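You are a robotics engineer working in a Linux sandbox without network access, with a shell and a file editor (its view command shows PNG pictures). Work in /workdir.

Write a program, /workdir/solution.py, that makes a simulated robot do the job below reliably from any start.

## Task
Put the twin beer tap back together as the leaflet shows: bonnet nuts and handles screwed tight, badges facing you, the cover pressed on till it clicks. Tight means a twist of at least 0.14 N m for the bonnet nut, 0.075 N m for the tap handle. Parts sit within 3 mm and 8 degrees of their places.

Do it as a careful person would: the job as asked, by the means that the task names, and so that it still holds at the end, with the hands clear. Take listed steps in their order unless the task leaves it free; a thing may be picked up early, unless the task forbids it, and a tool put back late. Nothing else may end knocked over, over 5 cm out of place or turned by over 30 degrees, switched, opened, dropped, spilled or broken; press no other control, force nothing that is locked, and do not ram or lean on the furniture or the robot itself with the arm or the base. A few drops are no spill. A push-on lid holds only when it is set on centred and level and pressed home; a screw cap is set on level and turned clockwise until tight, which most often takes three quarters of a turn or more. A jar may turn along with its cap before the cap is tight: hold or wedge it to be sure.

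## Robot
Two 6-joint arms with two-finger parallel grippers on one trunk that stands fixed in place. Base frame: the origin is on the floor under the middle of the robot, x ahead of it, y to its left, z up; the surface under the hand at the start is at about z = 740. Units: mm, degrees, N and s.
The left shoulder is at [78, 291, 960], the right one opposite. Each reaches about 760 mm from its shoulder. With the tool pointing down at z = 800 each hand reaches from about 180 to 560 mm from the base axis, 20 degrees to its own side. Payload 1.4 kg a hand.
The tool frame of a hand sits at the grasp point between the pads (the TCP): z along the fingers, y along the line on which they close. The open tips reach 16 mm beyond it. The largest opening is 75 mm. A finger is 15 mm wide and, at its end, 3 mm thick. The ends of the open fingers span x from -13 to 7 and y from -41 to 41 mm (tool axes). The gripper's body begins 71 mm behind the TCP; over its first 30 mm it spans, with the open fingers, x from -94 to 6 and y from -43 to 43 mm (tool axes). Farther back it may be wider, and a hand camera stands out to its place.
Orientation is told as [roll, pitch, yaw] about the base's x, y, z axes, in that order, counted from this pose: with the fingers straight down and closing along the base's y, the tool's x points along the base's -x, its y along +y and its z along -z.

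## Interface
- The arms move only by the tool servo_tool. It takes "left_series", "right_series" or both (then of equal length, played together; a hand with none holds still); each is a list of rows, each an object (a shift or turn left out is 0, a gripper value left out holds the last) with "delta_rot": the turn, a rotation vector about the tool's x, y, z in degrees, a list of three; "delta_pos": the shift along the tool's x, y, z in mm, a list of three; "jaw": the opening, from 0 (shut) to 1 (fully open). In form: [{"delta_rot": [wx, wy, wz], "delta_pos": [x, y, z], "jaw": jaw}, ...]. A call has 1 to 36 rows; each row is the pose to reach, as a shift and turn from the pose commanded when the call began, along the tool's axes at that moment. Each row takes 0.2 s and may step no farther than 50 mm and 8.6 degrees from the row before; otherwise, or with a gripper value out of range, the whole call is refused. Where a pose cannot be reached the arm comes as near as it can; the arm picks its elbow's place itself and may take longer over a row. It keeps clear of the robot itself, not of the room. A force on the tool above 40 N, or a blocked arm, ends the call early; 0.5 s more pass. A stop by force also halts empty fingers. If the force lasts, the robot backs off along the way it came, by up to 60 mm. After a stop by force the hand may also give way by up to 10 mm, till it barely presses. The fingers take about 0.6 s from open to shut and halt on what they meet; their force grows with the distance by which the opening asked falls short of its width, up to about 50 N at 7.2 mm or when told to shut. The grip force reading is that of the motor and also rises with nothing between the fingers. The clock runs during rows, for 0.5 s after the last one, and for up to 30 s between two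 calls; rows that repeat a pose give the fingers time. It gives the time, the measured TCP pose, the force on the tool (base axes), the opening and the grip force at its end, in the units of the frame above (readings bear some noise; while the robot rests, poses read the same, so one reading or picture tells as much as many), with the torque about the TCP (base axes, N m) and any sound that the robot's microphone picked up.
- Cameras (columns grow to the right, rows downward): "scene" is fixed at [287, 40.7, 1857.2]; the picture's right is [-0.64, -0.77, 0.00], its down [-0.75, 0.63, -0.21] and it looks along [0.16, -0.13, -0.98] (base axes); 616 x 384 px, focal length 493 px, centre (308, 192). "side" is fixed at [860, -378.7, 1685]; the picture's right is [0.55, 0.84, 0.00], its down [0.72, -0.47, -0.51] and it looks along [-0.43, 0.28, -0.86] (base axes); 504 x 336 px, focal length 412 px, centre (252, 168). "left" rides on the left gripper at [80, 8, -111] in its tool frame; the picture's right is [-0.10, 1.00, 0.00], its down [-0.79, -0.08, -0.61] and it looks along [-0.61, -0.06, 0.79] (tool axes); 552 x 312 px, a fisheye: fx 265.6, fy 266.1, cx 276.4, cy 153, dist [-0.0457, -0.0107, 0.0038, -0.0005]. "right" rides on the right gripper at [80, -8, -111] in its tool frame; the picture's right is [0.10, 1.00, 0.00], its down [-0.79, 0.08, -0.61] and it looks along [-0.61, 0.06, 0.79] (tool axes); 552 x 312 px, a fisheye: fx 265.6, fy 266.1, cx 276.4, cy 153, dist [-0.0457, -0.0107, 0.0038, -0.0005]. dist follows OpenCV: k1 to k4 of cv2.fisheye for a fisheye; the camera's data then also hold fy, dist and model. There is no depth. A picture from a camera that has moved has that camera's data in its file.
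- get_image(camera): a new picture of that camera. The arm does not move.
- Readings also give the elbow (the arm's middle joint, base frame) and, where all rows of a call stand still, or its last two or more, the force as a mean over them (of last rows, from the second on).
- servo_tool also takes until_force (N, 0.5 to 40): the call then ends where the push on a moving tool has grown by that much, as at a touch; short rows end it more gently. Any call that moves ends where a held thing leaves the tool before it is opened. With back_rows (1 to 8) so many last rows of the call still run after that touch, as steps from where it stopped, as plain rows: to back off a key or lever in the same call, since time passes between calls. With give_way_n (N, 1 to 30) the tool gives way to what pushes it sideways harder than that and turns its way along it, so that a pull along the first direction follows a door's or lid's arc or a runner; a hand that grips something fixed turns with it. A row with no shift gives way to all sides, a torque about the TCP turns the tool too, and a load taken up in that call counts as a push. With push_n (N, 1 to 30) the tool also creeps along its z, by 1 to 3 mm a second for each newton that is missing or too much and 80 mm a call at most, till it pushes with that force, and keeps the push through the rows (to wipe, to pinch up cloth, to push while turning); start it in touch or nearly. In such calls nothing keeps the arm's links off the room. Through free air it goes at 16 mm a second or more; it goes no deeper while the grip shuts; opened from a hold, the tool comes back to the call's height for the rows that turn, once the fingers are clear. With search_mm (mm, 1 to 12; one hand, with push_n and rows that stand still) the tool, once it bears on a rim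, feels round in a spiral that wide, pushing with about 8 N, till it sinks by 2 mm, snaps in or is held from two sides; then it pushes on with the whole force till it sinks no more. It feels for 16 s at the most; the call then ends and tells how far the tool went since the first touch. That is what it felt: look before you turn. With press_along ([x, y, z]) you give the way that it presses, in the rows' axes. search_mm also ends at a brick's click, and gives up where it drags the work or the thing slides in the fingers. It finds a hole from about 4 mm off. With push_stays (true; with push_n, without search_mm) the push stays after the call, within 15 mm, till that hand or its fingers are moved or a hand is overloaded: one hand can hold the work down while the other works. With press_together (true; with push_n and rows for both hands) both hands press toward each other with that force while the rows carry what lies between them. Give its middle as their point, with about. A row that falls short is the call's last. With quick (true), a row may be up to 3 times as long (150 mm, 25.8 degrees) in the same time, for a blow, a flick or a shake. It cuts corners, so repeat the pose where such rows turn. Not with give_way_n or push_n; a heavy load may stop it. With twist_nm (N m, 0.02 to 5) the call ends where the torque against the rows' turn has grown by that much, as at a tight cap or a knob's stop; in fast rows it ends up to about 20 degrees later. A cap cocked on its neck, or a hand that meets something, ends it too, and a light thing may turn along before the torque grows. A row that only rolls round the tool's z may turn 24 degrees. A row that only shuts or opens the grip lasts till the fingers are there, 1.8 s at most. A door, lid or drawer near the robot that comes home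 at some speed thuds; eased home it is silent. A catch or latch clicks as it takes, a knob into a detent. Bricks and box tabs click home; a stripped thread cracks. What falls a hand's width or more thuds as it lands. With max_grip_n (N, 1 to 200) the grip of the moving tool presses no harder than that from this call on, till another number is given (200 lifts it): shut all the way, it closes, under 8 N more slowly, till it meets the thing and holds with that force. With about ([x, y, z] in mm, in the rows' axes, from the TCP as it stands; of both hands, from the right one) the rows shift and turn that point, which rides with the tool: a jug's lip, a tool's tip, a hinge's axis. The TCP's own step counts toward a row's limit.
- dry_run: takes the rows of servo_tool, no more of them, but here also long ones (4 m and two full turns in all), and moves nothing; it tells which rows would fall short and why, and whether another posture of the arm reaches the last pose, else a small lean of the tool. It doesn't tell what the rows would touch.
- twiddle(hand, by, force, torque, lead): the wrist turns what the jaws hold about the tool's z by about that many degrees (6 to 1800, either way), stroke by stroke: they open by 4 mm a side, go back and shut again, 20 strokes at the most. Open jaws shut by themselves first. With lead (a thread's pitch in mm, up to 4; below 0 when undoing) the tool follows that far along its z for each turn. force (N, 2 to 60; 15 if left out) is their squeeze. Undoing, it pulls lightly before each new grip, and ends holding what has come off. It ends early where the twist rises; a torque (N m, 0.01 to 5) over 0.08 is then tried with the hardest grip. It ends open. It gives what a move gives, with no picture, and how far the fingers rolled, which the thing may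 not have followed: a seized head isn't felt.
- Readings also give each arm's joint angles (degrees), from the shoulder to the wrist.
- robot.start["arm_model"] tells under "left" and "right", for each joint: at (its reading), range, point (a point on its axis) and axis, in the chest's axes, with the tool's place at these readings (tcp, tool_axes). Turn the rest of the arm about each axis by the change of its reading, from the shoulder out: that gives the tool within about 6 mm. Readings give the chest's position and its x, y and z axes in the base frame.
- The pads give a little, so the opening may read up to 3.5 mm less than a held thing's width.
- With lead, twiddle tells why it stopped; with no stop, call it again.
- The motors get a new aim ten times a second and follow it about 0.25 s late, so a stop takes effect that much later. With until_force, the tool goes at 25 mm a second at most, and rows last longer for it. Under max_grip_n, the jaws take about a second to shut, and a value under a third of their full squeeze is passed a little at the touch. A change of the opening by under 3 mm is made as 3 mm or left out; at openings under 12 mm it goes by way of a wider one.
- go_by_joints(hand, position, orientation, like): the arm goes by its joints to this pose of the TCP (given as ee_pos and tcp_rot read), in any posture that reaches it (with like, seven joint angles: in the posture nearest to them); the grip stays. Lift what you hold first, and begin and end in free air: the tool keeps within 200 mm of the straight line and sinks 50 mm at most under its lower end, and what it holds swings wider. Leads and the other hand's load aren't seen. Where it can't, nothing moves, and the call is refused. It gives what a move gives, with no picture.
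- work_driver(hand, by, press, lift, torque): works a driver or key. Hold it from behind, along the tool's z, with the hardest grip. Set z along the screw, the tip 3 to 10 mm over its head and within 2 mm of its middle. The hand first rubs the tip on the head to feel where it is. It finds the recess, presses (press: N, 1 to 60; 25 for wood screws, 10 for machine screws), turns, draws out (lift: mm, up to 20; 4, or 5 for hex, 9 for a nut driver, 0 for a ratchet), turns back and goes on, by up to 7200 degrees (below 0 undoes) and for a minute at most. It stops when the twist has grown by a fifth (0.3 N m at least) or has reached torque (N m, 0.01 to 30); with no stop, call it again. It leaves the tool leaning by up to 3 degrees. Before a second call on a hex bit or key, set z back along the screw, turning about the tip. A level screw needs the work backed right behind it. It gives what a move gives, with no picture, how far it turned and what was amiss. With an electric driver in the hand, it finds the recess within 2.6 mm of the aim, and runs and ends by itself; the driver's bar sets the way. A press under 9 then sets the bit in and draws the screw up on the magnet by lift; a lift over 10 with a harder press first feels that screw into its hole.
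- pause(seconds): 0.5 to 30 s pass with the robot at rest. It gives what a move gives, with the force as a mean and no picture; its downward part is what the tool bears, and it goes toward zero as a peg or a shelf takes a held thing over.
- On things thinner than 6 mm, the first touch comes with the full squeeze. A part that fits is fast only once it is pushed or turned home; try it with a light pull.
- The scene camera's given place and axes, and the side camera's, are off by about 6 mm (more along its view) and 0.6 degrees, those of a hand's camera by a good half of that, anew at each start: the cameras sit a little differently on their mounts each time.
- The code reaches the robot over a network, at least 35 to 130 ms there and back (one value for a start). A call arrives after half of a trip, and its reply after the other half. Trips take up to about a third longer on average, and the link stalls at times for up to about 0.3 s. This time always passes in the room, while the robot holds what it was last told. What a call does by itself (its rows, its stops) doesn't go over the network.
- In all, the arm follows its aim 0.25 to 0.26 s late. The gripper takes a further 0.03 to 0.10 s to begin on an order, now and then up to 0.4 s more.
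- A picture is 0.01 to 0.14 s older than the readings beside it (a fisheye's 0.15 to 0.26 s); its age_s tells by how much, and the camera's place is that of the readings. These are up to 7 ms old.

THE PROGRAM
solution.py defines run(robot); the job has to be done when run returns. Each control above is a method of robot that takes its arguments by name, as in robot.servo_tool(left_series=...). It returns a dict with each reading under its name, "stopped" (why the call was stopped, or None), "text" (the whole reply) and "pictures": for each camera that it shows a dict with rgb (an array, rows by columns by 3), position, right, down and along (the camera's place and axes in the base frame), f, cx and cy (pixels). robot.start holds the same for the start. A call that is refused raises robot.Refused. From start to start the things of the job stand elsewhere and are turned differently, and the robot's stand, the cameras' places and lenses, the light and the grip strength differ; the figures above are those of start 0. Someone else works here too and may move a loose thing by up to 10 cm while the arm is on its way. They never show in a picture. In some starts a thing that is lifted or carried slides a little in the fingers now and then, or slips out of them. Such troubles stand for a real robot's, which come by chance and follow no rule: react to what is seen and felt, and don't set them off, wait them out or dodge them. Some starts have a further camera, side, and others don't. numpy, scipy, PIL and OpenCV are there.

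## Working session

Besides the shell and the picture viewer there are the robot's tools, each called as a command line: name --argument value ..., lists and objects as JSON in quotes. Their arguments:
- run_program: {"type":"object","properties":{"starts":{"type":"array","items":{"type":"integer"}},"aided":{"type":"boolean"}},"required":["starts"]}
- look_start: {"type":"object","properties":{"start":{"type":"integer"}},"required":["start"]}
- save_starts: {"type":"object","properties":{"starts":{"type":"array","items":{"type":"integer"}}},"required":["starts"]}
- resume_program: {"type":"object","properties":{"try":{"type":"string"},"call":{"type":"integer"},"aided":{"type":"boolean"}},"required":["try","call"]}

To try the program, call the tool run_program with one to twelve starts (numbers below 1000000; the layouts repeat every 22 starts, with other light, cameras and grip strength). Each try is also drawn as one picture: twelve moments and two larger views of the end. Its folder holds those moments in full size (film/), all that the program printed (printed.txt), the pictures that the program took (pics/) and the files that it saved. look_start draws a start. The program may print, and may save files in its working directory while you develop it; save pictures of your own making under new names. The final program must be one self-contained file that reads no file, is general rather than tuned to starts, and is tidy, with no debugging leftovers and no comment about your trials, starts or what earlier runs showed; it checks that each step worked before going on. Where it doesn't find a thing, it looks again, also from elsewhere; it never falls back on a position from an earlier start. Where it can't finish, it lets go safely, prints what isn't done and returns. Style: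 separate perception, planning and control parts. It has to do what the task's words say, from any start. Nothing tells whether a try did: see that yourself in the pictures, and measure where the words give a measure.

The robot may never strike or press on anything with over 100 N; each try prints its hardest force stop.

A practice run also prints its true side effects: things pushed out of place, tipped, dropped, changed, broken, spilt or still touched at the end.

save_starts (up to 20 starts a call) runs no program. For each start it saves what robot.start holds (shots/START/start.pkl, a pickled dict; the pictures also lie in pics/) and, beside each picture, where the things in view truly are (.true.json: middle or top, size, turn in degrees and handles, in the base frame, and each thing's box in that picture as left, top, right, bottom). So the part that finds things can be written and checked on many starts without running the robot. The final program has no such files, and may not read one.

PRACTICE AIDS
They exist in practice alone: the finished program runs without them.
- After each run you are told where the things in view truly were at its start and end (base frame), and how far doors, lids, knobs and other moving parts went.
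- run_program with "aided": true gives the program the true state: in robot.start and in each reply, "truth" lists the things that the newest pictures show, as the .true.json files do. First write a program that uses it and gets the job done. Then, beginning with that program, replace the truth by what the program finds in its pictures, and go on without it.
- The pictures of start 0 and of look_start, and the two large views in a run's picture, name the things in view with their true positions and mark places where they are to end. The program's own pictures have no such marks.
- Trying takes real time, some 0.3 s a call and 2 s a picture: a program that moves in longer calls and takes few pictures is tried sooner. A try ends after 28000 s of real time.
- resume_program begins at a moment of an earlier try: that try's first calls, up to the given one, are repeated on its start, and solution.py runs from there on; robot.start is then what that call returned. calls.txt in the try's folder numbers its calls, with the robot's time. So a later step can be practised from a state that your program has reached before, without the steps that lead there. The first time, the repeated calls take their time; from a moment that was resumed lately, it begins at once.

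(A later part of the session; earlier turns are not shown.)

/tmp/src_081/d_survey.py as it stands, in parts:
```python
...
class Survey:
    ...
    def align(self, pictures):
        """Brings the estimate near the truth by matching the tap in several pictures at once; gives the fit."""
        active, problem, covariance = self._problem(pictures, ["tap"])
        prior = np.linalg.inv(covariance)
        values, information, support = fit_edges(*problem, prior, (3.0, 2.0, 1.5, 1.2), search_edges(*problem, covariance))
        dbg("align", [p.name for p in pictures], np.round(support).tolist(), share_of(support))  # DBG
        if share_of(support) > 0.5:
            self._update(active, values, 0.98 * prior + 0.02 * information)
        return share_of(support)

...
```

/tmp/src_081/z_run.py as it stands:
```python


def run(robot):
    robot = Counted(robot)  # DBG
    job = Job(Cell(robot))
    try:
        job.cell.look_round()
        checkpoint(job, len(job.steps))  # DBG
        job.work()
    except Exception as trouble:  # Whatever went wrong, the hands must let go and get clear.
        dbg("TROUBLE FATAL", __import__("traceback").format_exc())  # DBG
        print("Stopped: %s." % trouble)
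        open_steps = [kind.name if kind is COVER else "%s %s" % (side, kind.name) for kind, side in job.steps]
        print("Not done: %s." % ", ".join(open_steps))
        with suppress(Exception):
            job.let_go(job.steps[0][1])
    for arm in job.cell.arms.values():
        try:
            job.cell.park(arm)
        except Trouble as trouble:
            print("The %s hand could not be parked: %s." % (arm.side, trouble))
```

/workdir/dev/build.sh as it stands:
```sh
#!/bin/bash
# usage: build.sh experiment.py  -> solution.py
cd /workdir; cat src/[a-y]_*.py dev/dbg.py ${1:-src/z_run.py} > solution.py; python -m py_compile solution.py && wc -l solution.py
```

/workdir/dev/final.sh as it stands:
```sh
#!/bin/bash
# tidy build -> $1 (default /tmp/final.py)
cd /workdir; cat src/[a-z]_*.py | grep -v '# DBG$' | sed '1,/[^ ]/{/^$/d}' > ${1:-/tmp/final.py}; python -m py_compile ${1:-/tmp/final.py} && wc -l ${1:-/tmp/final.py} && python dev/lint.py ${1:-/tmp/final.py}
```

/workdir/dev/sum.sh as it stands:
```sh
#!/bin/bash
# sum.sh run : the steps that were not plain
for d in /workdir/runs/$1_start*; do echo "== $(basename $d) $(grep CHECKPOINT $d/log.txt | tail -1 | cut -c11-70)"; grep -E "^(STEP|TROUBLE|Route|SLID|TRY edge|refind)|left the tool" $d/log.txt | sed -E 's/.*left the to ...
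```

```bash
cd /workdir && sed -i 's/Brings the estimate near the truth by matching/Corrects the rough estimate by matching/' src/d_survey.py && dev/final.sh /workdir/solution.py && grep -n -i "truth\|aided\|practice\|trial" solution.py; cp solution.py dev/final_v1.py
```

```text
2956 /workdir/solution.py
unused globals []
unused attributes []
unknown attributes ['Refused', 'as_rotvec', 'equations', 'from_matrix', 'get_image', 'pause', 'servo_tool', 'start']
unused local edges ['_eye']
long lines []
2748:                trials = 1 if turned > 0.85 * 360 * THREAD_LENGTH / THREAD_PITCH else 2
2749:                tight = all(self.resists(height, opening, force, usual + 0.15) for _ in range(trials))
```

run_program --starts '[100,101,102,103,104,105,107,108]'

```text
start 100: the program ran to its end; ended at 1452 s after 799 calls; force stops 0; side effects: none; picture: runs/087_start100/film.png
truly, at the start (base frame, mm): seat ring middle [691.0, 63.0, 746.0], turned -140.0 degrees; ball lever middle [495.0, 139.0, 788.0], turned -81.0 degrees; friction ring middle [413.0, -58.0, 744.0], turned -104.0 degrees; beer badge middle [506.0, 65.0, 783.0], turned -81.0 degrees; seat ring middle [428.0, -544.0, 749.0], turned -180.0 degrees; ball lever middle [526.0, -403.0, 788.0], turned -86.0 degrees; friction ring middle [398.0, -257.0, 744.0], turned 126.0 degrees; water badge middle [522.0, -329.0, 783.0], turned -86.0 degrees; bonnet nut middle [607.0, 162.0, 757.0], turned -152.0 degrees; tap handle middle [408.0, 315.0, 751.0], turned -92.0 degrees; bonnet nut middle [650.0, -355.0, 757.0], turned -103.0 degrees; tap handle middle [621.0, -471.0, 751.0], turned -168.0 degrees; manifold cover middle [292.0, -425.0, 747.0], turned 84.0 degrees; parts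 board middle [487.0, -406.0, 759.0], turned -86.0 degrees; parts board middle [455.0, 133.0, 759.0], turned -81.0 degrees
truly, at the end (base frame, mm): ball lever middle [507.0, -91.0, 855.0], turned -91.0 degrees; friction ring middle [507.0, -91.0, 858.0], turned -121.0 degrees; beer badge middle [582.0, -90.0, 861.0], turned -91.0 degrees; seat ring middle [507.0, -230.0, 839.0], turned 149.0 degrees; ball lever middle [506.0, -230.0, 855.0], turned -91.0 degrees; friction ring middle [507.0, -230.0, 858.0], turned 117.0 degrees; water badge middle [580.0, -230.0, 861.0], turned -91.0 degrees; bonnet nut middle [507.0, -90.0, 849.0], turned -173.0 degrees; tap handle middle [507.0, -91.0, 922.0], turned -174.0 degrees; bonnet nut middle [507.0, -230.0, 849.0], turned -113.0 degrees; tap handle middle [506.0, -230.0, 922.0], turned -154.0 degrees; manifold cover middle [582.0, -160.0, 843.0], turned -175.0 degrees; parts board middle [455.0, 133.0, 759.0], turned -81.0 degrees; parts board middle [487.0, -406.0, 759.0], turned -86.0 degrees

start 101: the program ran to its end; ended at 1442 s after 782 calls; force stops 0; side effects: none; picture: runs/087_start101/film.png
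truly, at the start (base frame, mm): seat ring middle [482.0, -32.0, 746.0], turned 126.0 degrees; ball lever middle [544.0, 125.0, 788.0], turned -113.0 degrees; friction ring middle [351.0, -187.0, 744.0], turned 137.0 degrees; beer badge middle [514.0, 56.0, 783.0], turned -113.0 degrees; seat ring middle [437.0, -134.0, 746.0], turned 143.0 degrees; ball lever middle [537.0, -425.0, 788.0], turned -90.0 degrees; friction ring middle [437.0, -354.0, 754.0], turned 66.0 degrees; water badge middle [537.0, -350.0, 783.0], turned -90.0 degrees; bonnet nut middle [362.0, 87.0, 756.0], turned 65.0 degrees; tap handle middle [575.0, 69.0, 758.0], turned -69.0 degrees; bonnet nut middle [610.0, -527.0, 757.0], turned 54.0 degrees; tap handle middle [309.0, -219.0, 751.0], turned 69.0 degrees; manifold cover middle [333.0, -315.0, 747.0], turned 33.0 degrees; parts board middle [497.0, -425.0, 759.0], turned -90.0 degrees; parts board middle [507.0, 140.0, 759.0], turned -113.0 degrees
truly, at the end (base frame, mm): ball lever middle [507.0, -90.0, 855.0], turned -91.0 degrees; beer badge middle [582.0, -90.0, 861.0], turned -89.0 degrees; ball lever middle [507.0, -230.0, 855.0], turned -91.0 degrees; friction ring middle [507.0, -230.0, 858.0], turned 81.0 degrees; water badge middle [582.0, -230.0, 861.0], turned -91.0 degrees; bonnet nut middle [507.0, -90.0, 849.0], turned 21.0 degrees; tap handle middle [507.0, -90.0, 922.0], turned -172.0 degrees; bonnet nut middle [507.0, -230.0, 849.0], turned 178.0 degrees; tap handle middle [507.0, -230.0, 922.0], turned -171.0 degrees; manifold cover middle [582.0, -160.0, 843.0], turned 2.0 degrees; parts board middle [497.0, -425.0, 759.0], turned -90.0 degrees; parts board middle [507.0, 140.0, 759.0], turned -113.0 degrees

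start 102: the program ran to its end; ended at 1348 s after 725 calls; force stops 0; side effects: none; picture: runs/087_start102/film.png
truly, at the start (base frame, mm): seat ring middle [431.0, 256.0, 750.0], turned -150.0 degrees; ball lever middle [466.0, 127.0, 788.0], turned -96.0 degrees; friction ring middle [545.0, 161.0, 744.0], turned -12.0 degrees; beer badge middle [458.0, 53.0, 783.0], turned -96.0 degrees; seat ring middle [320.0, -161.0, 746.0], turned 142.0 degrees; ball lever middle [487.0, -425.0, 788.0], turned -90.0 degrees; friction ring middle [550.0, -350.0, 744.0], turned 7.0 degrees; water badge middle [487.0, -350.0, 783.0], turned -90.0 degrees; bonnet nut middle [404.0, 292.0, 757.0], turned 10.0 degrees; tap handle middle [297.0, -1.0, 751.0], turned -10.0 degrees; bonnet nut middle [316.0, -259.0, 757.0], turned -87.0 degrees; tap handle middle [377.0, -507.0, 760.0], turned 82.0 degrees; manifold cover middle [231.0, -374.0, 747.0], turned 6.0 degrees; parts board middle [426.0, 132.0, 759.0], turned -96.0 degrees; parts board middle [447.0, -425.0, 759.0], turned -90.0 degrees
truly, at the end (base frame, mm): ball lever middle [456.0, -91.0, 855.0], turned -90.0 degrees; friction ring middle [457.0, -91.0, 858.0], turned -39.0 degrees; beer badge middle [532.0, -91.0, 861.0], turned -90.0 degrees; ball lever middle [457.0, -230.0, 855.0], turned -90.0 degrees; friction ring middle [457.0, -231.0, 858.0], turned 84.0 degrees; water badge middle [532.0, -230.0, 861.0], turned -91.0 degrees; bonnet nut middle [457.0, -90.0, 849.0], turned 160.0 degrees; tap handle middle [456.0, -91.0, 922.0], turned -136.0 degrees; bonnet nut middle [457.0, -230.0, 849.0], turned -117.0 degrees; tap handle middle [457.0, -230.0, 922.0], turned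 161.0 degrees; manifold cover middle [532.0, -160.0, 843.0], turned 66.0 degrees; parts board middle [426.0, 132.0, 759.0], turned -96.0 degrees; parts board middle [447.0, -425.0, 759.0], turned -90.0 degrees

start 103: the program ran to its end; ended at 1461 s after 800 calls; force stops 0; side effects: none; picture: runs/087_start103/film.png
truly, at the start (base frame, mm): seat ring middle [434.0, 162.0, 746.0], turned 79.0 degrees; ball lever middle [537.0, 305.0, 788.0], turned -90.0 degrees; friction ring middle [499.0, 41.0, 744.0], turned 21.0 degrees; beer badge middle [537.0, 230.0, 783.0], turned -90.0 degrees; seat ring middle [330.0, -381.0, 746.0], turned 20.0 degrees; ball lever middle [620.0, -244.0, 788.0], turned -72.0 degrees; friction ring middle [555.0, -161.0, 754.0], turned 125.0 degrees; water badge middle [596.0, -173.0, 783.0], turned -72.0 degrees; bonnet nut middle [333.0, 343.0, 757.0], turned -1.0 degrees; tap handle middle [542.0, 175.0, 750.0], turned 84.0 degrees; bonnet nut middle [314.0, -101.0, 757.0], turned -14.0 degrees; tap handle middle [575.0, -212.0, 761.0], turned 6.0 degrees; manifold cover middle [412.0, 54.0, 747.0], turned -57.0 degrees; parts board middle [497.0, 305.0, 759.0], turned -90.0 degrees; parts board middle [582.0, -257.0, 759.0], turned -72.0 degrees
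truly, at the end (base frame, mm): ball lever middle [506.0, 110.0, 855.0], turned -90.0 degrees; beer badge middle [582.0, 110.0, 861.0], turned -89.0 degrees; ball lever middle [507.0, -31.0, 855.0], turned -91.0 degrees; water badge middle [582.0, -30.0, 861.0], turned -90.0 degrees; bonnet nut middle [507.0, 110.0, 849.0], turned -71.0 degrees; tap handle middle [506.0, 110.0, 922.0], turned -154.0 degrees; bonnet nut middle [507.0, -30.0, 849.0], turned -44.0 degrees; tap handle middle [507.0, -31.0, 922.0], turned -49.0 degrees; manifold cover middle [582.0, 40.0, 843.0], turned -57.0 degrees; parts board middle [496.0, 315.0, 759.0], turned -91.0 degrees; parts board middle [582.0, -257.0, 759.0], turned -72.0 degrees

start 104: the program ran to its end; ended at 1326 s after 749 calls; force stops 1, the hardest at 46 N; side effects: none; picture: runs/087_start104/film.png
truly, at the start (base frame, mm): seat ring middle [485.0, 421.0, 746.0], turned -161.0 degrees; ball lever middle [481.0, 229.0, 788.0], turned -80.0 degrees; friction ring middle [330.0, -59.0, 744.0], turned -147.0 degrees; beer badge middle [494.0, 155.0, 783.0], turned -80.0 degrees; seat ring middle [700.0, -410.0, 746.0], turned 56.0 degrees; ball lever middle [593.0, -298.0, 788.0], turned -76.0 degrees; friction ring middle [314.0, -376.0, 744.0], turned 59.0 degrees; water badge middle [574.0, -225.0, 783.0], turned -76.0 degrees; bonnet nut middle [435.0, 59.0, 757.0], turned -164.0 degrees; tap handle middle [420.0, 290.0, 761.0], turned -103.0 degrees; bonnet nut middle [411.0, -266.0, 757.0], turned 52.0 degrees; tap handle middle [646.0, -394.0, 760.0], turned 176.0 degrees; manifold cover middle [276.0, 12.0, 747.0], turned 40.0 degrees; parts board middle [441.0, 222.0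, 759.0], turned -80.0 degrees; parts board middle [554.0, -308.0, 759.0], turned -76.0 degrees
truly, at the end (base frame, mm): ball lever middle [456.0, 10.0, 855.0], turned -91.0 degrees; beer badge middle [532.0, 10.0, 861.0], turned -90.0 degrees; seat ring middle [457.0, -130.0, 839.0], turned 121.0 degrees; ball lever middle [456.0, -130.0, 855.0], turned -90.0 degrees; friction ring middle [457.0, -130.0, 858.0], turned 130.0 degrees; water badge middle [532.0, -129.0, 861.0], turned -90.0 degrees; bonnet nut middle [457.0, 10.0, 849.0], turned -165.0 degrees; tap handle middle [456.0, 10.0, 922.0], turned 156.0 degrees; bonnet nut middle [457.0, -130.0, 849.0], turned 77.0 degrees; tap handle middle [456.0, -130.0, 922.0], turned -171.0 degrees; manifold cover middle [532.0, -60.0, 843.0], turned -10.0 degrees; parts board middle [441.0, 222.0, 759.0], turned -80.0 degrees; parts board middle [554.0, -308.0, 759.0], turned -76.0 degrees

start 105: the program ran to its end; ended at 1466 s after 820 calls; force stops 0; side effects: none; picture: runs/087_start105/film.png
truly, at the start (base frame, mm): seat ring middle [464.0, -22.0, 746.0], turned -114.0 degrees; ball lever middle [488.0, 296.0, 788.0], turned -69.0 degrees; friction ring middle [434.0, -68.0, 744.0], turned -23.0 degrees; beer badge middle [515.0, 226.0, 783.0], turned -69.0 degrees; seat ring middle [548.0, 99.0, 752.0], turned 27.0 degrees; ball lever middle [535.0, -318.0, 788.0], turned -88.0 degrees; friction ring middle [543.0, -161.0, 744.0], turned 154.0 degrees; water badge middle [532.0, -243.0, 783.0], turned -88.0 degrees; bonnet nut middle [367.0, 176.0, 757.0], turned 100.0 degrees; tap handle middle [624.0, 202.0, 751.0], turned -23.0 degrees; bonnet nut middle [504.0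, -428.0, 767.0], turned -10.0 degrees; tap handle middle [475.0, -292.0, 761.0], turned 63.0 degrees; manifold cover middle [367.0, -46.0, 747.0], turned -139.0 degrees; parts board middle [450.0, 281.0, 759.0], turned -69.0 degrees; parts board middle [495.0, -319.0, 759.0], turned -88.0 degrees
truly, at the end (base frame, mm): seat ring middle [507.0, -80.0, 839.0], turned -120.0 degrees; ball lever middle [506.0, 60.0, 855.0], turned -91.0 degrees; friction ring middle [506.0, 59.0, 858.0], turned -21.0 degrees; beer badge middle [580.0, 59.0, 861.0], turned -90.0 degrees; seat ring middle [507.0, 60.0, 839.0], turned 32.0 degrees; ball lever middle [507.0, -80.0, 855.0], turned -90.0 degrees; friction ring middle [507.0, -80.0, 858.0], turned 147.0 degrees; water badge middle [582.0, -80.0, 861.0], turned -91.0 degrees; bonnet nut middle [507.0, 60.0, 849.0], turned -169.0 degrees; tap handle middle [506.0, 60.0, 922.0], turned 100.0 degrees; bonnet nut middle [507.0, -80.0, 849.0], turned 5.0 degrees; tap handle middle [507.0, -80.0, 922.0], turned -63.0 degrees; manifold cover middle [582.0, -10.0, 843.0], turned -149.0 degrees; parts board middle [450.0, 281.0, 759.0], turned -69.0 degrees; parts board middle [495.0, -319.0, 759.0], turned -88.0 degrees

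start 107: the program ran to its end; ended at 1381 s after 778 calls; force stops 0; side effects: none; picture: runs/087_start107/film.png
truly, at the start (base frame, mm): seat ring middle [393.0, 218.0, 749.0], turned 95.0 degrees; ball lever middle [527.0, 144.0, 788.0], turned -90.0 degrees; friction ring middle [597.0, 49.0, 744.0], turned -56.0 degrees; beer badge middle [528.0, 69.0, 783.0], turned -90.0 degrees; seat ring middle [542.0, -483.0, 756.0], turned -48.0 degrees; ball lever middle [560.0, -399.0, 788.0], turned -89.0 degrees; friction ring middle [401.0, -229.0, 744.0], turned 143.0 degrees; water badge middle [558.0, -324.0, 783.0], turned -89.0 degrees; bonnet nut middle [448.0, 116.0, 767.0], turned 32.0 degrees; tap handle middle [340.0, 67.0, 751.0], turned -116.0 degrees; bonnet nut middle [667.0, -289.0, 757.0], turned 84.0 degrees; tap handle middle [475.0, -418.0, 761.0], turned 132.0 degrees; manifold cover middle [312.0, -312.0, 747.0], turned -112.0 degrees; parts board middle [487.0, 144.0, 759.0], turned -90.0 degrees; parts board middle [520.0, -400.0, 759.0], turned -89.0 degrees
truly, at the end (base frame, mm): ball lever middle [506.0, -41.0, 855.0], turned -90.0 degrees; beer badge middle [580.0, -41.0, 861.0], turned -90.0 degrees; ball lever middle [506.0, -181.0, 855.0], turned -90.0 degrees; water badge middle [582.0, -180.0, 861.0], turned -90.0 degrees; bonnet nut middle [507.0, -40.0, 849.0], turned 22.0 degrees; tap handle middle [506.0, -41.0, 922.0], turned 166.0 degrees; bonnet nut middle [507.0, -180.0, 849.0], turned 115.0 degrees; tap handle middle [506.0, -181.0, 922.0], turned 130.0 degrees; manifold cover middle [582.0, -110.0, 843.0], turned -143.0 degrees; parts board middle [487.0, 144.0, 759.0], turned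 -90.0 degrees; parts board middle [520.0, -400.0, 759.0], turned -89.0 degrees

start 108: the program ran to its end; ended at 1306 s after 733 calls; force stops 0; side effects: none; picture: runs/087_start108/film.png
truly, at the start (base frame, mm): seat ring middle [479.0, 88.0, 746.0], turned 164.0 degrees; ball lever middle [557.0, 244.0, 788.0], turned -87.0 degrees; friction ring middle [419.0, 54.0, 744.0], turned 58.0 degrees; beer badge middle [561.0, 169.0, 783.0], turned -87.0 degrees; seat ring middle [444.0, -159.0, 746.0], turned -66.0 degrees; ball lever middle [475.0, -373.0, 788.0], turned -112.0 degrees; friction ring middle [352.0, -414.0, 754.0], turned 173.0 degrees; water badge middle [503.0, -303.0, 783.0], turned -112.0 degrees; bonnet nut middle [294.0, -37.0, 757.0], turned -41.0 degrees; tap handle middle [528.0, 377.0, 757.0], turned 18.0 degrees; bonnet nut middle [478.0, -263.0, 767.0], turned -101.0 degrees; tap handle middle [326.0, -502.0, 751.0], turned -159.0 degrees; manifold cover middle [424.0, -45.0, 747.0], turned -63.0 degrees; parts board middle [438.0, -358.0, 759.0], turned -112.0 degrees; parts board middle [517.0, 241.0, 759.0], turned -87.0 degrees
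truly, at the end (base frame, mm): ball lever middle [456.0, 10.0, 855.0], turned -91.0 degrees; beer badge middle [532.0, 10.0, 861.0], turned -90.0 degrees; ball lever middle [456.0, -130.0, 855.0], turned -91.0 degrees; friction ring middle [457.0, -130.0, 858.0], turned -129.0 degrees; water badge middle [532.0, -130.0, 861.0], turned -90.0 degrees; bonnet nut middle [457.0, 10.0, 849.0], turned -11.0 degrees; tap handle middle [456.0, 10.0, 922.0], turned 67.0 degrees; bonnet nut middle [457.0, -130.0, 849.0], turned -58.0 degrees; tap handle middle [456.0, -130.0, 922.0], turned -166.0 degrees; manifold cover middle [532.0, -60.0, 843.0], turned -74.0 degrees; parts board middle [438.0, -358.0, 759.0], turned -112.0 degrees; parts board middle [517.0, 241.0, 759.0], turned -87.0 degrees
```

```bash
cd /workdir; ls runs/087_start104 | head; cat runs/087_start104/printed.txt | head; grep -n -i "stop" runs/087_start104/calls.txt | cut -c1-260 | head -20; head -5 runs/087_start104/calls.txt | cut -c1-200
```

```text
calls.txt
film
film.png
pics
printed.txt
solution.py
1 0.1 s get_image
2 0.1 s get_image
3 1.5 s servo_tool
4 3.1 s servo_tool
5 3.1 s get_image
```

View /workdir/runs/087_start104/film.png

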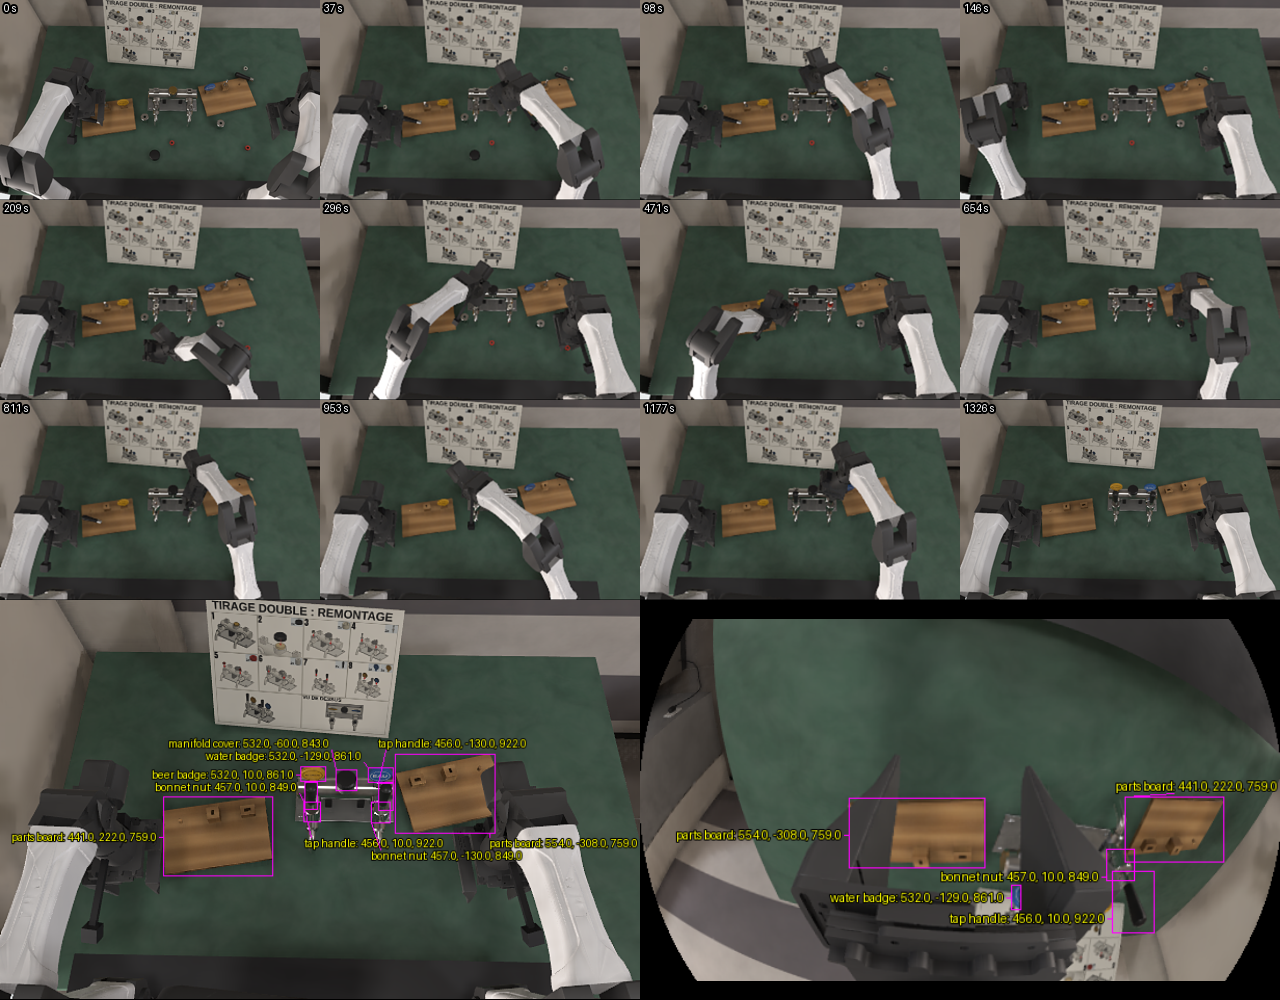

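```bash
cd /workdir && sed -i 's/trials = 1 if turned/checks = 1 if turned/; s/for _ in range(trials))/for _ in range(checks))/' src/s_fasten.py && grep -n "trials" src/*.py; dev/build.sh
```

```text
3068 solution.py
```

run_program --starts '[104,109,110,111,112,113,114,115]'

```text
start 104: the program ran to its end; ended at 1354 s after 762 calls; force stops 1, the hardest at 46 N; side effects: none; picture: runs/088_start104/film.png
truly, at the start (base frame, mm): seat ring middle [485.0, 421.0, 746.0], turned -161.0 degrees; ball lever middle [481.0, 229.0, 788.0], turned -80.0 degrees; friction ring middle [330.0, -59.0, 744.0], turned -147.0 degrees; beer badge middle [494.0, 155.0, 783.0], turned -80.0 degrees; seat ring middle [700.0, -410.0, 746.0], turned 56.0 degrees; ball lever middle [593.0, -298.0, 788.0], turned -76.0 degrees; friction ring middle [314.0, -376.0, 744.0], turned 59.0 degrees; water badge middle [574.0, -225.0, 783.0], turned -76.0 degrees; bonnet nut middle [435.0, 59.0, 757.0], turned -164.0 degrees; tap handle middle [420.0, 290.0, 761.0], turned -103.0 degrees; bonnet nut middle [411.0, -266.0, 757.0], turned 52.0 degrees; tap handle middle [646.0, -394.0, 760.0], turned 176.0 degrees; manifold cover middle [276.0, 12.0, 747.0], turned 40.0 degrees; parts board middle [441.0, 222.0, 759.0], turned -80.0 degrees; parts board middle [554.0, -308.0, 759.0], turned -76.0 degrees
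truly, at the end (base frame, mm): ball lever middle [456.0, 9.0, 855.0], turned -91.0 degrees; beer badge middle [533.0, 10.0, 861.0], turned -89.0 degrees; seat ring middle [457.0, -130.0, 839.0], turned 119.0 degrees; ball lever middle [457.0, -130.0, 855.0], turned -90.0 degrees; friction ring middle [457.0, -130.0, 858.0], turned 131.0 degrees; water badge middle [532.0, -130.0, 861.0], turned -90.0 degrees; bonnet nut middle [457.0, 10.0, 849.0], turned -163.0 degrees; tap handle middle [456.0, 9.0, 922.0], turned 156.0 degrees; bonnet nut middle [457.0, -130.0, 849.0], turned 78.0 degrees; tap handle middle [457.0, -130.0, 922.0], turned -137.0 degrees; manifold cover middle [532.0, -60.0, 843.0], turned -10.0 degrees; parts board middle [441.0, 222.0, 759.0], turned -80.0 degrees; parts board middle [554.0, -308.0, 759.0], turned -76.0 degrees

start 109: the program ran to its end; ended at 1362 s after 775 calls; force stops 0; side effects: none; picture: runs/088_start109/film.png
truly, at the start (base frame, mm): seat ring middle [564.0, 27.0, 746.0], turned 13.0 degrees; ball lever middle [487.0, 155.0, 788.0], turned -90.0 degrees; friction ring middle [405.0, 298.0, 744.0], turned 40.0 degrees; beer badge middle [487.0, 80.0, 783.0], turned -90.0 degrees; seat ring middle [311.0, -83.0, 746.0], turned -125.0 degrees; ball lever middle [459.0, -357.0, 788.0], turned -90.0 degrees; friction ring middle [620.0, -469.0, 744.0], turned -53.0 degrees; water badge middle [458.0, -282.0, 783.0], turned -90.0 degrees; bonnet nut middle [276.0, 304.0, 757.0], turned -163.0 degrees; tap handle middle [323.0, 88.0, 751.0], turned -88.0 degrees; bonnet nut middle [493.0, -451.0, 767.0], turned 1.0 degrees; tap handle middle [466.0, -551.0, 751.0], turned -152.0 degrees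; manifold cover middle [614.0, 181.0, 747.0], turned -69.0 degrees; parts board middle [419.0, -357.0, 759.0], turned -90.0 degrees; parts board middle [447.0, 155.0, 759.0], turned -90.0 degrees
truly, at the end (base frame, mm): seat ring middle [457.0, -40.0, 839.0], turned 59.0 degrees; ball lever middle [457.0, -40.0, 855.0], turned -91.0 degrees; friction ring middle [457.0, -40.0, 858.0], turned -9.0 degrees; beer badge middle [532.0, -41.0, 861.0], turned -89.0 degrees; seat ring middle [457.0, -180.0, 839.0], turned -151.0 degrees; ball lever middle [457.0, -180.0, 855.0], turned -90.0 degrees; friction ring middle [457.0, -180.0, 858.0], turned -42.0 degrees; water badge middle [532.0, -181.0, 861.0], turned -91.0 degrees; bonnet nut middle [457.0, -40.0, 849.0], turned 88.0 degrees; tap handle middle [457.0, -40.0, 922.0], turned -148.0 degrees; bonnet nut middle [457.0, -180.0, 849.0], turned 33.0 degrees; tap handle middle [457.0, -180.0, 922.0], turned -151.0 degrees; manifold cover middle [532.0, -110.0, 843.0], turned -48.0 degrees; parts board middle [419.0, -357.0, 759.0], turned -90.0 degrees; parts board middle [447.0, 155.0, 759.0], turned -90.0 degrees

start 110: the program ran to its end; ended at 1643 s after 868 calls; force stops 0; side effects: none; picture: runs/088_start110/film.png
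truly, at the start (base frame, mm): seat ring middle [669.0, 201.0, 746.0], turned -77.0 degrees; ball lever middle [547.0, 189.0, 788.0], turned -85.0 degrees; friction ring middle [512.0, -75.0, 744.0], turned -126.0 degrees; beer badge middle [553.0, 114.0, 783.0], turned -85.0 degrees; seat ring middle [540.0, -192.0, 749.0], turned 3.0 degrees; ball lever middle [542.0, -339.0, 788.0], turned -89.0 degrees; friction ring middle [329.0, -373.0, 744.0], turned -37.0 degrees; water badge middle [540.0, -264.0, 783.0], turned -89.0 degrees; bonnet nut middle [431.0, -10.0, 757.0], turned -172.0 degrees; tap handle middle [456.0, 322.0, 755.0], turned 47.0 degrees; bonnet nut middle [366.0, -233.0, 757.0], turned 152.0 degrees; tap handle middle [508.0, -372.0, 761.0], turned 179.0 degrees; manifold cover middle [438.0, -75.0, 747.0], turned -50.0 degrees; parts board middle [507.0, 186.0, 759.0], turned -85.0 degrees; parts board middle [502.0, -340.0, 759.0], turned -89.0 degrees
truly, at the end (base frame, mm): ball lever middle [507.0, 10.0, 855.0], turned -92.0 degrees; friction ring middle [507.0, 10.0, 858.0], turned -122.0 degrees; beer badge middle [580.0, 9.0, 861.0], turned -89.0 degrees; ball lever middle [507.0, -131.0, 855.0], turned -91.0 degrees; friction ring middle [507.0, -131.0, 858.0], turned 23.0 degrees; water badge middle [582.0, -130.0, 861.0], turned -90.0 degrees; bonnet nut middle [507.0, 10.0, 849.0], turned -162.0 degrees; tap handle middle [507.0, 10.0, 922.0], turned 156.0 degrees; bonnet nut middle [507.0, -130.0, 849.0], turned 142.0 degrees; tap handle middle [507.0, -131.0, 922.0], turned -173.0 degrees; manifold cover middle [582.0, -60.0, 843.0], turned -60.0 degrees; parts board middle [502.0, -340.0, 759.0], turned -89.0 degrees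; parts board middle [507.0, 186.0, 759.0], turned -85.0 degrees

start 111: the program ran to its end; ended at 360 s after 221 calls; force stops 0; side effects: none; picture: runs/088_start111/film.png
truly, at the start (base frame, mm): seat ring middle [370.0, -96.0, 746.0], turned 100.0 degrees; ball lever middle [509.0, 276.0, 788.0], turned -90.0 degrees; friction ring middle [570.0, 47.0, 750.0], turned -111.0 degrees; beer badge middle [509.0, 201.0, 783.0], turned -90.0 degrees; seat ring middle [390.0, -431.0, 746.0], turned -55.0 degrees; ball lever middle [448.0, -271.0, 788.0], turned -97.0 degrees; friction ring middle [481.0, -337.0, 751.0], turned 155.0 degrees; water badge middle [457.0, -197.0, 783.0], turned -97.0 degrees; bonnet nut middle [315.0, 61.0, 757.0], turned -160.0 degrees; tap handle middle [382.0, 6.0, 751.0], turned 96.0 degrees; bonnet nut middle [408.0, -184.0, 767.0], turned 87.0 degrees; tap handle middle [587.0, -322.0, 751.0], turned -73.0 degrees; manifold cover middle [241.0, 0.0, 747.0], turned 32.0 degrees; parts board middle [408.0, -266.0, 759.0], turned -97.0 degrees; parts board middle [469.0, 276.0, 759.0], turned -90.0 degrees
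truly, at the end (base frame, mm): seat ring middle [458.0, 60.0, 839.0], turned 121.0 degrees; ball lever middle [458.0, 60.0, 855.0], turned -88.0 degrees; friction ring middle [570.0, 47.0, 750.0], turned -111.0 degrees; beer badge middle [509.0, 201.0, 783.0], turned -90.0 degrees; seat ring middle [309.0, -106.0, 749.0], turned 64.0 degrees; ball lever middle [462.0, -113.0, 748.0], turned 42.0 degrees; friction ring middle [481.0, -337.0, 751.0], turned 155.0 degrees; water badge middle [457.0, -197.0, 783.0], turned -97.0 degrees; bonnet nut middle [315.0, 61.0, 757.0], turned -160.0 degrees; tap handle middle [382.0, 6.0, 751.0], turned 96.0 degrees; bonnet nut middle [408.0, -184.0, 767.0], turned 87.0 degrees; tap handle middle [587.0, -322.0, 751.0], turned -73.0 degrees; manifold cover middle [532.0, -10.0, 843.0], turned -28.0 degrees; parts board middle [408.0, -266.0, 759.0], turned -97.0 degrees; parts board middle [469.0, 276.0, 759.0], turned -90.0 degrees
Stopped: the ball lever has fallen.
Not done: right ball lever, left friction ring, right friction ring, left bonnet nut, right bonnet nut, left handle, right handle, left badge, right badge.

start 112: the program ran to its end; ended at 1374 s after 759 calls; force stops 0; side effects: none; picture: runs/088_start112/film.png
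truly, at the start (base frame, mm): seat ring middle [296.0, -50.0, 746.0], turned -62.0 degrees; ball lever middle [599.0, 245.0, 788.0], turned -95.0 degrees; friction ring middle [359.0, 289.0, 744.0], turned -177.0 degrees; beer badge middle [592.0, 170.0, 783.0], turned -95.0 degrees; seat ring middle [327.0, 49.0, 746.0], turned 167.0 degrees; ball lever middle [464.0, -308.0, 788.0], turned -104.0 degrees; friction ring middle [401.0, 109.0, 744.0], turned -117.0 degrees; water badge middle [482.0, -236.0, 783.0], turned -104.0 degrees; bonnet nut middle [406.0, 371.0, 757.0], turned -97.0 degrees; tap handle middle [500.0, 196.0, 761.0], turned -106.0 degrees; bonnet nut middle [327.0, -313.0, 762.0], turned 86.0 degrees; tap handle middle [610.0, -159.0, 751.0], turned 173.0 degrees; manifold cover middle [392.0, -22.0, 747.0], turned 158.0 degrees; parts board middle [425.0, -299.0, 759.0], turned -104.0 degrees; parts board middle [559.0, 248.0, 759.0], turned -95.0 degrees
truly, at the end (base frame, mm): seat ring middle [457.0, -80.0, 839.0], turned -90.0 degrees; ball lever middle [456.0, 60.0, 855.0], turned -91.0 degrees; friction ring middle [457.0, 60.0, 858.0], turned 154.0 degrees; beer badge middle [533.0, 59.0, 861.0], turned -89.0 degrees; seat ring middle [457.0, 60.0, 839.0], turned -178.0 degrees; ball lever middle [457.0, -81.0, 855.0], turned -91.0 degrees; friction ring middle [456.0, -81.0, 858.0], turned -141.0 degrees; water badge middle [532.0, -80.0, 861.0], turned -90.0 degrees; bonnet nut middle [457.0, 60.0, 849.0], turned 177.0 degrees; tap handle middle [456.0, 60.0, 922.0], turned 130.0 degrees; bonnet nut middle [457.0, -80.0, 849.0], turned -176.0 degrees; tap handle middle [457.0, -81.0, 922.0], turned -87.0 degrees; manifold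 cover middle [532.0, -10.0, 843.0], turned 168.0 degrees; parts board middle [425.0, -299.0, 759.0], turned -104.0 degrees; parts board middle [559.0, 248.0, 759.0], turned -95.0 degrees

start 113: the program ran to its end; ended at 1437 s after 789 calls; force stops 1, the hardest at 40 N; side effects: none; picture: runs/088_start113/film.png
truly, at the start (base frame, mm): seat ring middle [608.0, 162.0, 746.0], turned 105.0 degrees; ball lever middle [498.0, 266.0, 788.0], turned -91.0 degrees; friction ring middle [347.0, 169.0, 744.0], turned 82.0 degrees; beer badge middle [496.0, 192.0, 783.0], turned -91.0 degrees; seat ring middle [327.0, 22.0, 746.0], turned 138.0 degrees; ball lever middle [417.0, -335.0, 788.0], turned -115.0 degrees; friction ring middle [586.0, -77.0, 744.0], turned 100.0 degrees; water badge middle [449.0, -267.0, 783.0], turned -115.0 degrees; bonnet nut middle [365.0, 105.0, 757.0], turned 31.0 degrees; tap handle middle [303.0, 207.0, 751.0], turned -25.0 degrees; bonnet nut middle [407.0, -107.0, 757.0], turned -2.0 degrees; tap handle middle [301.0, -265.0, 756.0], turned -140.0 degrees; manifold cover middle [262.0, -85.0, 747.0], turned -165.0 degrees; parts board middle [458.0, 267.0, 759.0], turned -91.0 degrees; parts board middle [381.0, -317.0, 759.0], turned -115.0 degrees
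truly, at the end (base frame, mm): ball lever middle [456.0, 60.0, 855.0], turned -92.0 degrees; beer badge middle [532.0, 60.0, 861.0], turned -89.0 degrees; seat ring middle [457.0, -80.0, 839.0], turned 119.0 degrees; ball lever middle [457.0, -80.0, 855.0], turned -92.0 degrees; friction ring middle [457.0, -80.0, 858.0], turned 105.0 degrees; water badge middle [532.0, -81.0, 861.0], turned -90.0 degrees; bonnet nut middle [457.0, 60.0, 849.0], turned 31.0 degrees; tap handle middle [456.0, 60.0, 922.0], turned -145.0 degrees; bonnet nut middle [457.0, -80.0, 849.0], turned -32.0 degrees; tap handle middle [457.0, -80.0, 922.0], turned 118.0 degrees; manifold cover middle [532.0, -10.0, 843.0], turned -105.0 degrees; parts board middle [381.0, -318.0, 759.0], turned -115.0 degrees; parts board middle [458.0, 267.0, 759.0], turned -91.0 degrees

start 114: the program ran to its end; ended at 20 s after 17 calls; force stops 0; side effects: none; picture: runs/088_start114/film.png
truly, at the start (base frame, mm): seat ring middle [249.0, 481.0, 756.0], turned -26.0 degrees; ball lever middle [297.0, 541.0, 788.0], turned -77.0 degrees; friction ring middle [189.0, 243.0, 744.0], turned -117.0 degrees; beer badge middle [313.0, 468.0, 783.0], turned -77.0 degrees; seat ring middle [561.0, 73.0, 746.0], turned 150.0 degrees; ball lever middle [691.0, 216.0, 788.0], turned -52.0 degrees; friction ring middle [366.0, 258.0, 744.0], turned -81.0 degrees; water badge middle [645.0, 275.0, 783.0], turned -52.0 degrees; bonnet nut middle [222.0, 611.0, 767.0], turned -99.0 degrees; tap handle middle [363.0, 447.0, 751.0], turned -25.0 degrees; bonnet nut middle [581.0, 274.0, 767.0], turned -59.0 degrees; tap handle middle [511.0, 41.0, 751.0], turned -101.0 degrees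; manifold cover middle [392.0, 182.0, 747.0], turned -54.0 degrees; parts board middle [257.0, 532.0, 759.0], turned -77.0 degrees
truly, at the end (base frame, mm): seat ring middle [249.0, 481.0, 756.0], turned -26.0 degrees; ball lever middle [297.0, 541.0, 788.0], turned -77.0 degrees; friction ring middle [189.0, 243.0, 744.0], turned -117.0 degrees; beer badge middle [313.0, 468.0, 783.0], turned -77.0 degrees; seat ring middle [561.0, 73.0, 746.0], turned 150.0 degrees; ball lever middle [691.0, 216.0, 788.0], turned -52.0 degrees; friction ring middle [366.0, 258.0, 744.0], turned -81.0 degrees; water badge middle [645.0, 275.0, 783.0], turned -52.0 degrees; bonnet nut middle [222.0, 611.0, 767.0], turned -99.0 degrees; tap handle middle [363.0, 447.0, 751.0], turned -25.0 degrees; bonnet nut middle [581.0, 274.0, 767.0], turned -59.0 degrees; tap handle middle [511.0, 41.0, 751.0], turned -101.0 degrees; manifold cover middle [392.0, 182.0, 747.0], turned -54.0 degrees; parts board middle [257.0, 532.0, 759.0], turned -77.0 degrees
Stopped: neither hand's camera could be matched with the tap.
Not done: cover, left seat ring, right seat ring, left ball lever, right ball lever, left friction ring, right friction ring, left bonnet nut, right bonnet nut, left handle, right handle, left badge, right badge.

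start 115: the program ran to its end; ended at 1531 s after 832 calls; force stops 1, the hardest at 40 N; side effects: none; picture: runs/088_start115/film.png
truly, at the start (base frame, mm): seat ring middle [346.0, -180.0, 746.0], turned -101.0 degrees; ball lever middle [575.0, 172.0, 788.0], turned -73.0 degrees; friction ring middle [643.0, 62.0, 749.0], turned -100.0 degrees; beer badge middle [597.0, 100.0, 783.0], turned -73.0 degrees; seat ring middle [524.0, -241.0, 746.0], turned -74.0 degrees; ball lever middle [403.0, -386.0, 788.0], turned -64.0 degrees; friction ring middle [636.0, -259.0, 744.0], turned -69.0 degrees; water badge middle [370.0, -318.0, 783.0], turned -64.0 degrees; bonnet nut middle [340.0, -40.0, 757.0], turned -28.0 degrees; tap handle middle [469.0, 293.0, 751.0], turned 108.0 degrees; bonnet nut middle [401.0, -495.0, 767.0], turned -153.0 degrees; tap handle middle [569.0, -233.0, 756.0], turned -78.0 degrees; manifold cover middle [423.0, -132.0, 747.0], turned 10.0 degrees; parts board middle [536.0, 160.0, 759.0], turned -73.0 degrees; parts board middle [367.0, -403.0, 759.0], turned -64.0 degrees
truly, at the end (base frame, mm): ball lever middle [456.0, -41.0, 855.0], turned -90.0 degrees; friction ring middle [457.0, -40.0, 858.0], turned -94.0 degrees; beer badge middle [532.0, -41.0, 861.0], turned -90.0 degrees; ball lever middle [457.0, -180.0, 855.0], turned -91.0 degrees; friction ring middle [458.0, -180.0, 858.0], turned -109.0 degrees; water badge middle [532.0, -181.0, 861.0], turned -91.0 degrees; bonnet nut middle [457.0, -40.0, 849.0], turned -48.0 degrees; tap handle middle [456.0, -41.0, 922.0], turned 33.0 degrees; bonnet nut middle [457.0, -180.0, 849.0], turned -103.0 degrees; tap handle middle [457.0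, -180.0, 922.0], turned -121.0 degrees; manifold cover middle [532.0, -110.0, 843.0], turned 50.0 degrees; parts board middle [367.0, -403.0, 759.0], turned -64.0 degrees; parts board middle [536.0, 160.0, 759.0], turned -73.0 degrees
```

```bash
cd /workdir; dev/sum.sh 088 260; for s in 104 113 115; do grep -n "passed its limit" runs/088_start$s/log.txt | cut -c1-200; done; cat runs/088_start114/log.txt | cut -c1-220
```

```text
== 088_start104  0 call 761 real 944 cpu 156 rss 451
seat ring right: seat rest 4.02 right 40 40 [168 -350 6] 0 | seat fit 0.69 right 10 10 [-264 80 6] 0 | e | 
handle right: hand fit 2.29 right 31 80 [115 -335 19] 86 | e | !the right hand was stopped on its way | refind [0.8 0.77] | 
== 088_start109  0 call 774 real 931 cpu 149 rss 452
seat ring right: seat fit 0.63 right 10 10 [-222 26 6] 0 | e | e | e | 
== 088_start110  0 call 867 real 1114 cpu 207 rss 454
seat ring right: seat rest 4.89 right 0 0 [-42 -132 9] 90 | seat fit 2.42 left 30 60 [-292 58 9] 90 | !the seat ring is no longer where it was | seat fit 2.79 right 19 70 [-246 -36 9] 89 | e | e | e | e | e | e | e | e | refind [0.76 0.73] | 
ball lever right: ball fit 0.78 right 20 20 [-40 -279 48] 0 | e | e | e | e | 
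friction ring left: fric drag 2.61 right 52 52 [-70 -15 4] 0 | fric fit 1.16 left 30 30 [-119 -15 4] 1 | e | 
== 088_start111  9 call 165 real 228 cpu 45 rss 456
ball lever right: ball fit 0.71 right 20 20 [-84 -261 48] 0 | S | e | S | e | e | e | S | refind [0.42 0.39] | !the ball lever is not on its place | !the ball lever has fallen | TROUBLE FATAL Traceback most recent call last: | 
== 088_start112  0 call 758 real 963 cpu 154 rss 450
== 088_start113  0 call 788 real 982 cpu 168 rss 454
seat ring left: seat fit 1.09 left 21 20 [75 172 6] 1 | e | e | e | 
friction ring right: fric drag 3.4 right 51 51 [54 -66 4] 0 | fric fit 1.45 right 20 20 [75 -103 4] 1 | e | 
bonnet nut right: bonn fit 2.35 right 40 40 [-125 -97 17] 1 | !the right hand met something | bonn fit 2.51 right 40 40 [-125 -97 18] 1 | refind [0.65 0.63] | 
== 088_start114 
== 088_start115  0 call 831 real 1044 cpu 189 rss 454
seat ring right: hand rest 2.1 right 23 22 [37 -124 15] 97 | seat fit 1.41 right 10 10 [-8 -132 6] 0 | e | 
friction ring left: fric rest 6.81 left 36 30 [110 172 10] 33 | fric fit 1.93 left 30 60 [-190 153 10] 90 | e | e | 
friction ring right: fric fit 1.25 right 30 30 [140 -74 4] 0 | !the friction ring is no longer where it was | fric fit 1.48 right 40 40 [141 -73 4] 0 | e | e | e | 
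1187:  send r 29 to [435.7, -126.7, 970.5] err [-17.6, 14.4, -29.7] [45.6, -58.0, -26.0] F [-20.9, -8.5, 6.8] T [-0.2, 0.1, -0.53] w 34.2 0.1  stops so far: 1, the hardest at 46 N / stopped in row 5 (
782:  send r 3 to [396.8, -111.8, 768.4] err [-3.5, -1.7, 2.0] [-0.4, 0.6, 0.0] F [0.6, 0.7, 0.8] T [0.01, 0.01, 0.02] w 47.7 0.0  stops so far: 1, the hardest at 40 N / stopped in row 3 (right hand):
661:  send r 4 to [651.3, -186.9, 799.4] err [-7.1, -1.4, -29.6] [-0.6, 2.0, 0.3] F [-12.4, -1.5, -2.9] T [0.02, 0.1, 0.0] w 34.6 0.0  stops so far: 1, the hardest at 40 N / stopped in row 3 (right ha
  send l 4 to [239.6, 288.7, 1009.6] err [-0.4, -1.3, -0.4] [-0.0, -0.1, -0.2] F [1.7, 0.3, 1.1] T [-0.06, -0.06, 0.02] w 74.9 0.1  
  send r 7 to [241.7, -290.1, 1010.2] err [1.7, -0.1, 0.2] [-0.1, -0.3, 0.4] F [2.6, -0.6, 1.4] T [0.01, -0.03, 0.03] w 74.9 0.1  
tap [773.65, 396.86, 45.43] 0.4
align ['scene'] [[102.0, 285.0]] 0.36
improve scene doubt 8.8 ['tap'] [[81.0, 284.0]]
align ['side'] [[102.0, 266.0]] 0.38
improve side doubt 7.9 ['tap'] [[78.0, 267.0]]
left board [259.7, 506.66, 14.06] 0.59
right board [692.43, 159.43, 37.96] 0.48
leaflet [793.64, 421.52, 84.91] 0.31 [788.47, 425.45, 85.45]
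wall 1 [300.0]
wall -1 [440.0]
  send l 2 to [239.1, 289.4, 1009.6] err [-0.9, -0.6, -0.4] [-0.1, -0.2, -0.1] F [1.7, -0.6, 1.6] T [0.03, -0.01, 0.03] w 24.2 0.1 {'max_grip_n': 200} 
  send l 2 to [239.1, 289.9, 1009.6] err [-0.9, -0.1, -0.4] [-0.1, -0.2, -0.0] F [2.0, -1.2, -0.4] T [0.03, -0.02, -0.01] w 74.9 0.1 {'max_grip_n': 200} 
mount left [77.34, 8.81, -109.78]
  send l 18 to [651.4, 233.0, 846.0] err [0.4, -1.1, 0.5] [-0.4, -0.0, -0.4] F [-8.2, 3.7, 0.2] T [-0.04, 0.02, -0.02] w 74.9 0.1  
  send l 8 to [623.1, 198.5, 868.8] err [-1.4, 0.0, -0.7] [0.3, -0.1, -0.2] F [8.3, -4.0, -0.6] T [0.05, 0.01, -0.02] w 74.9 0.1  
  send l 13 to [240.5, 290.6, 1008.8] err [0.5, 0.6, -1.2] [0.3, -0.2, 0.2] F [3.0, -0.5, 1.1] T [0.02, -0.01, 0.02] w 74.9 0.0  
TROUBLE FATAL Traceback (most recent call last):
  File "solution.py", line 3054, in run
    job.cell.look_round()
    ~~~~~~~~~~~~~~~~~~~^^
  File "solution.py", line 2273, in look_round
    raise Trouble("neither hand's camera could be matched with the tap")
<run_path>.Trouble: neither hand's camera could be matched with the tap
```

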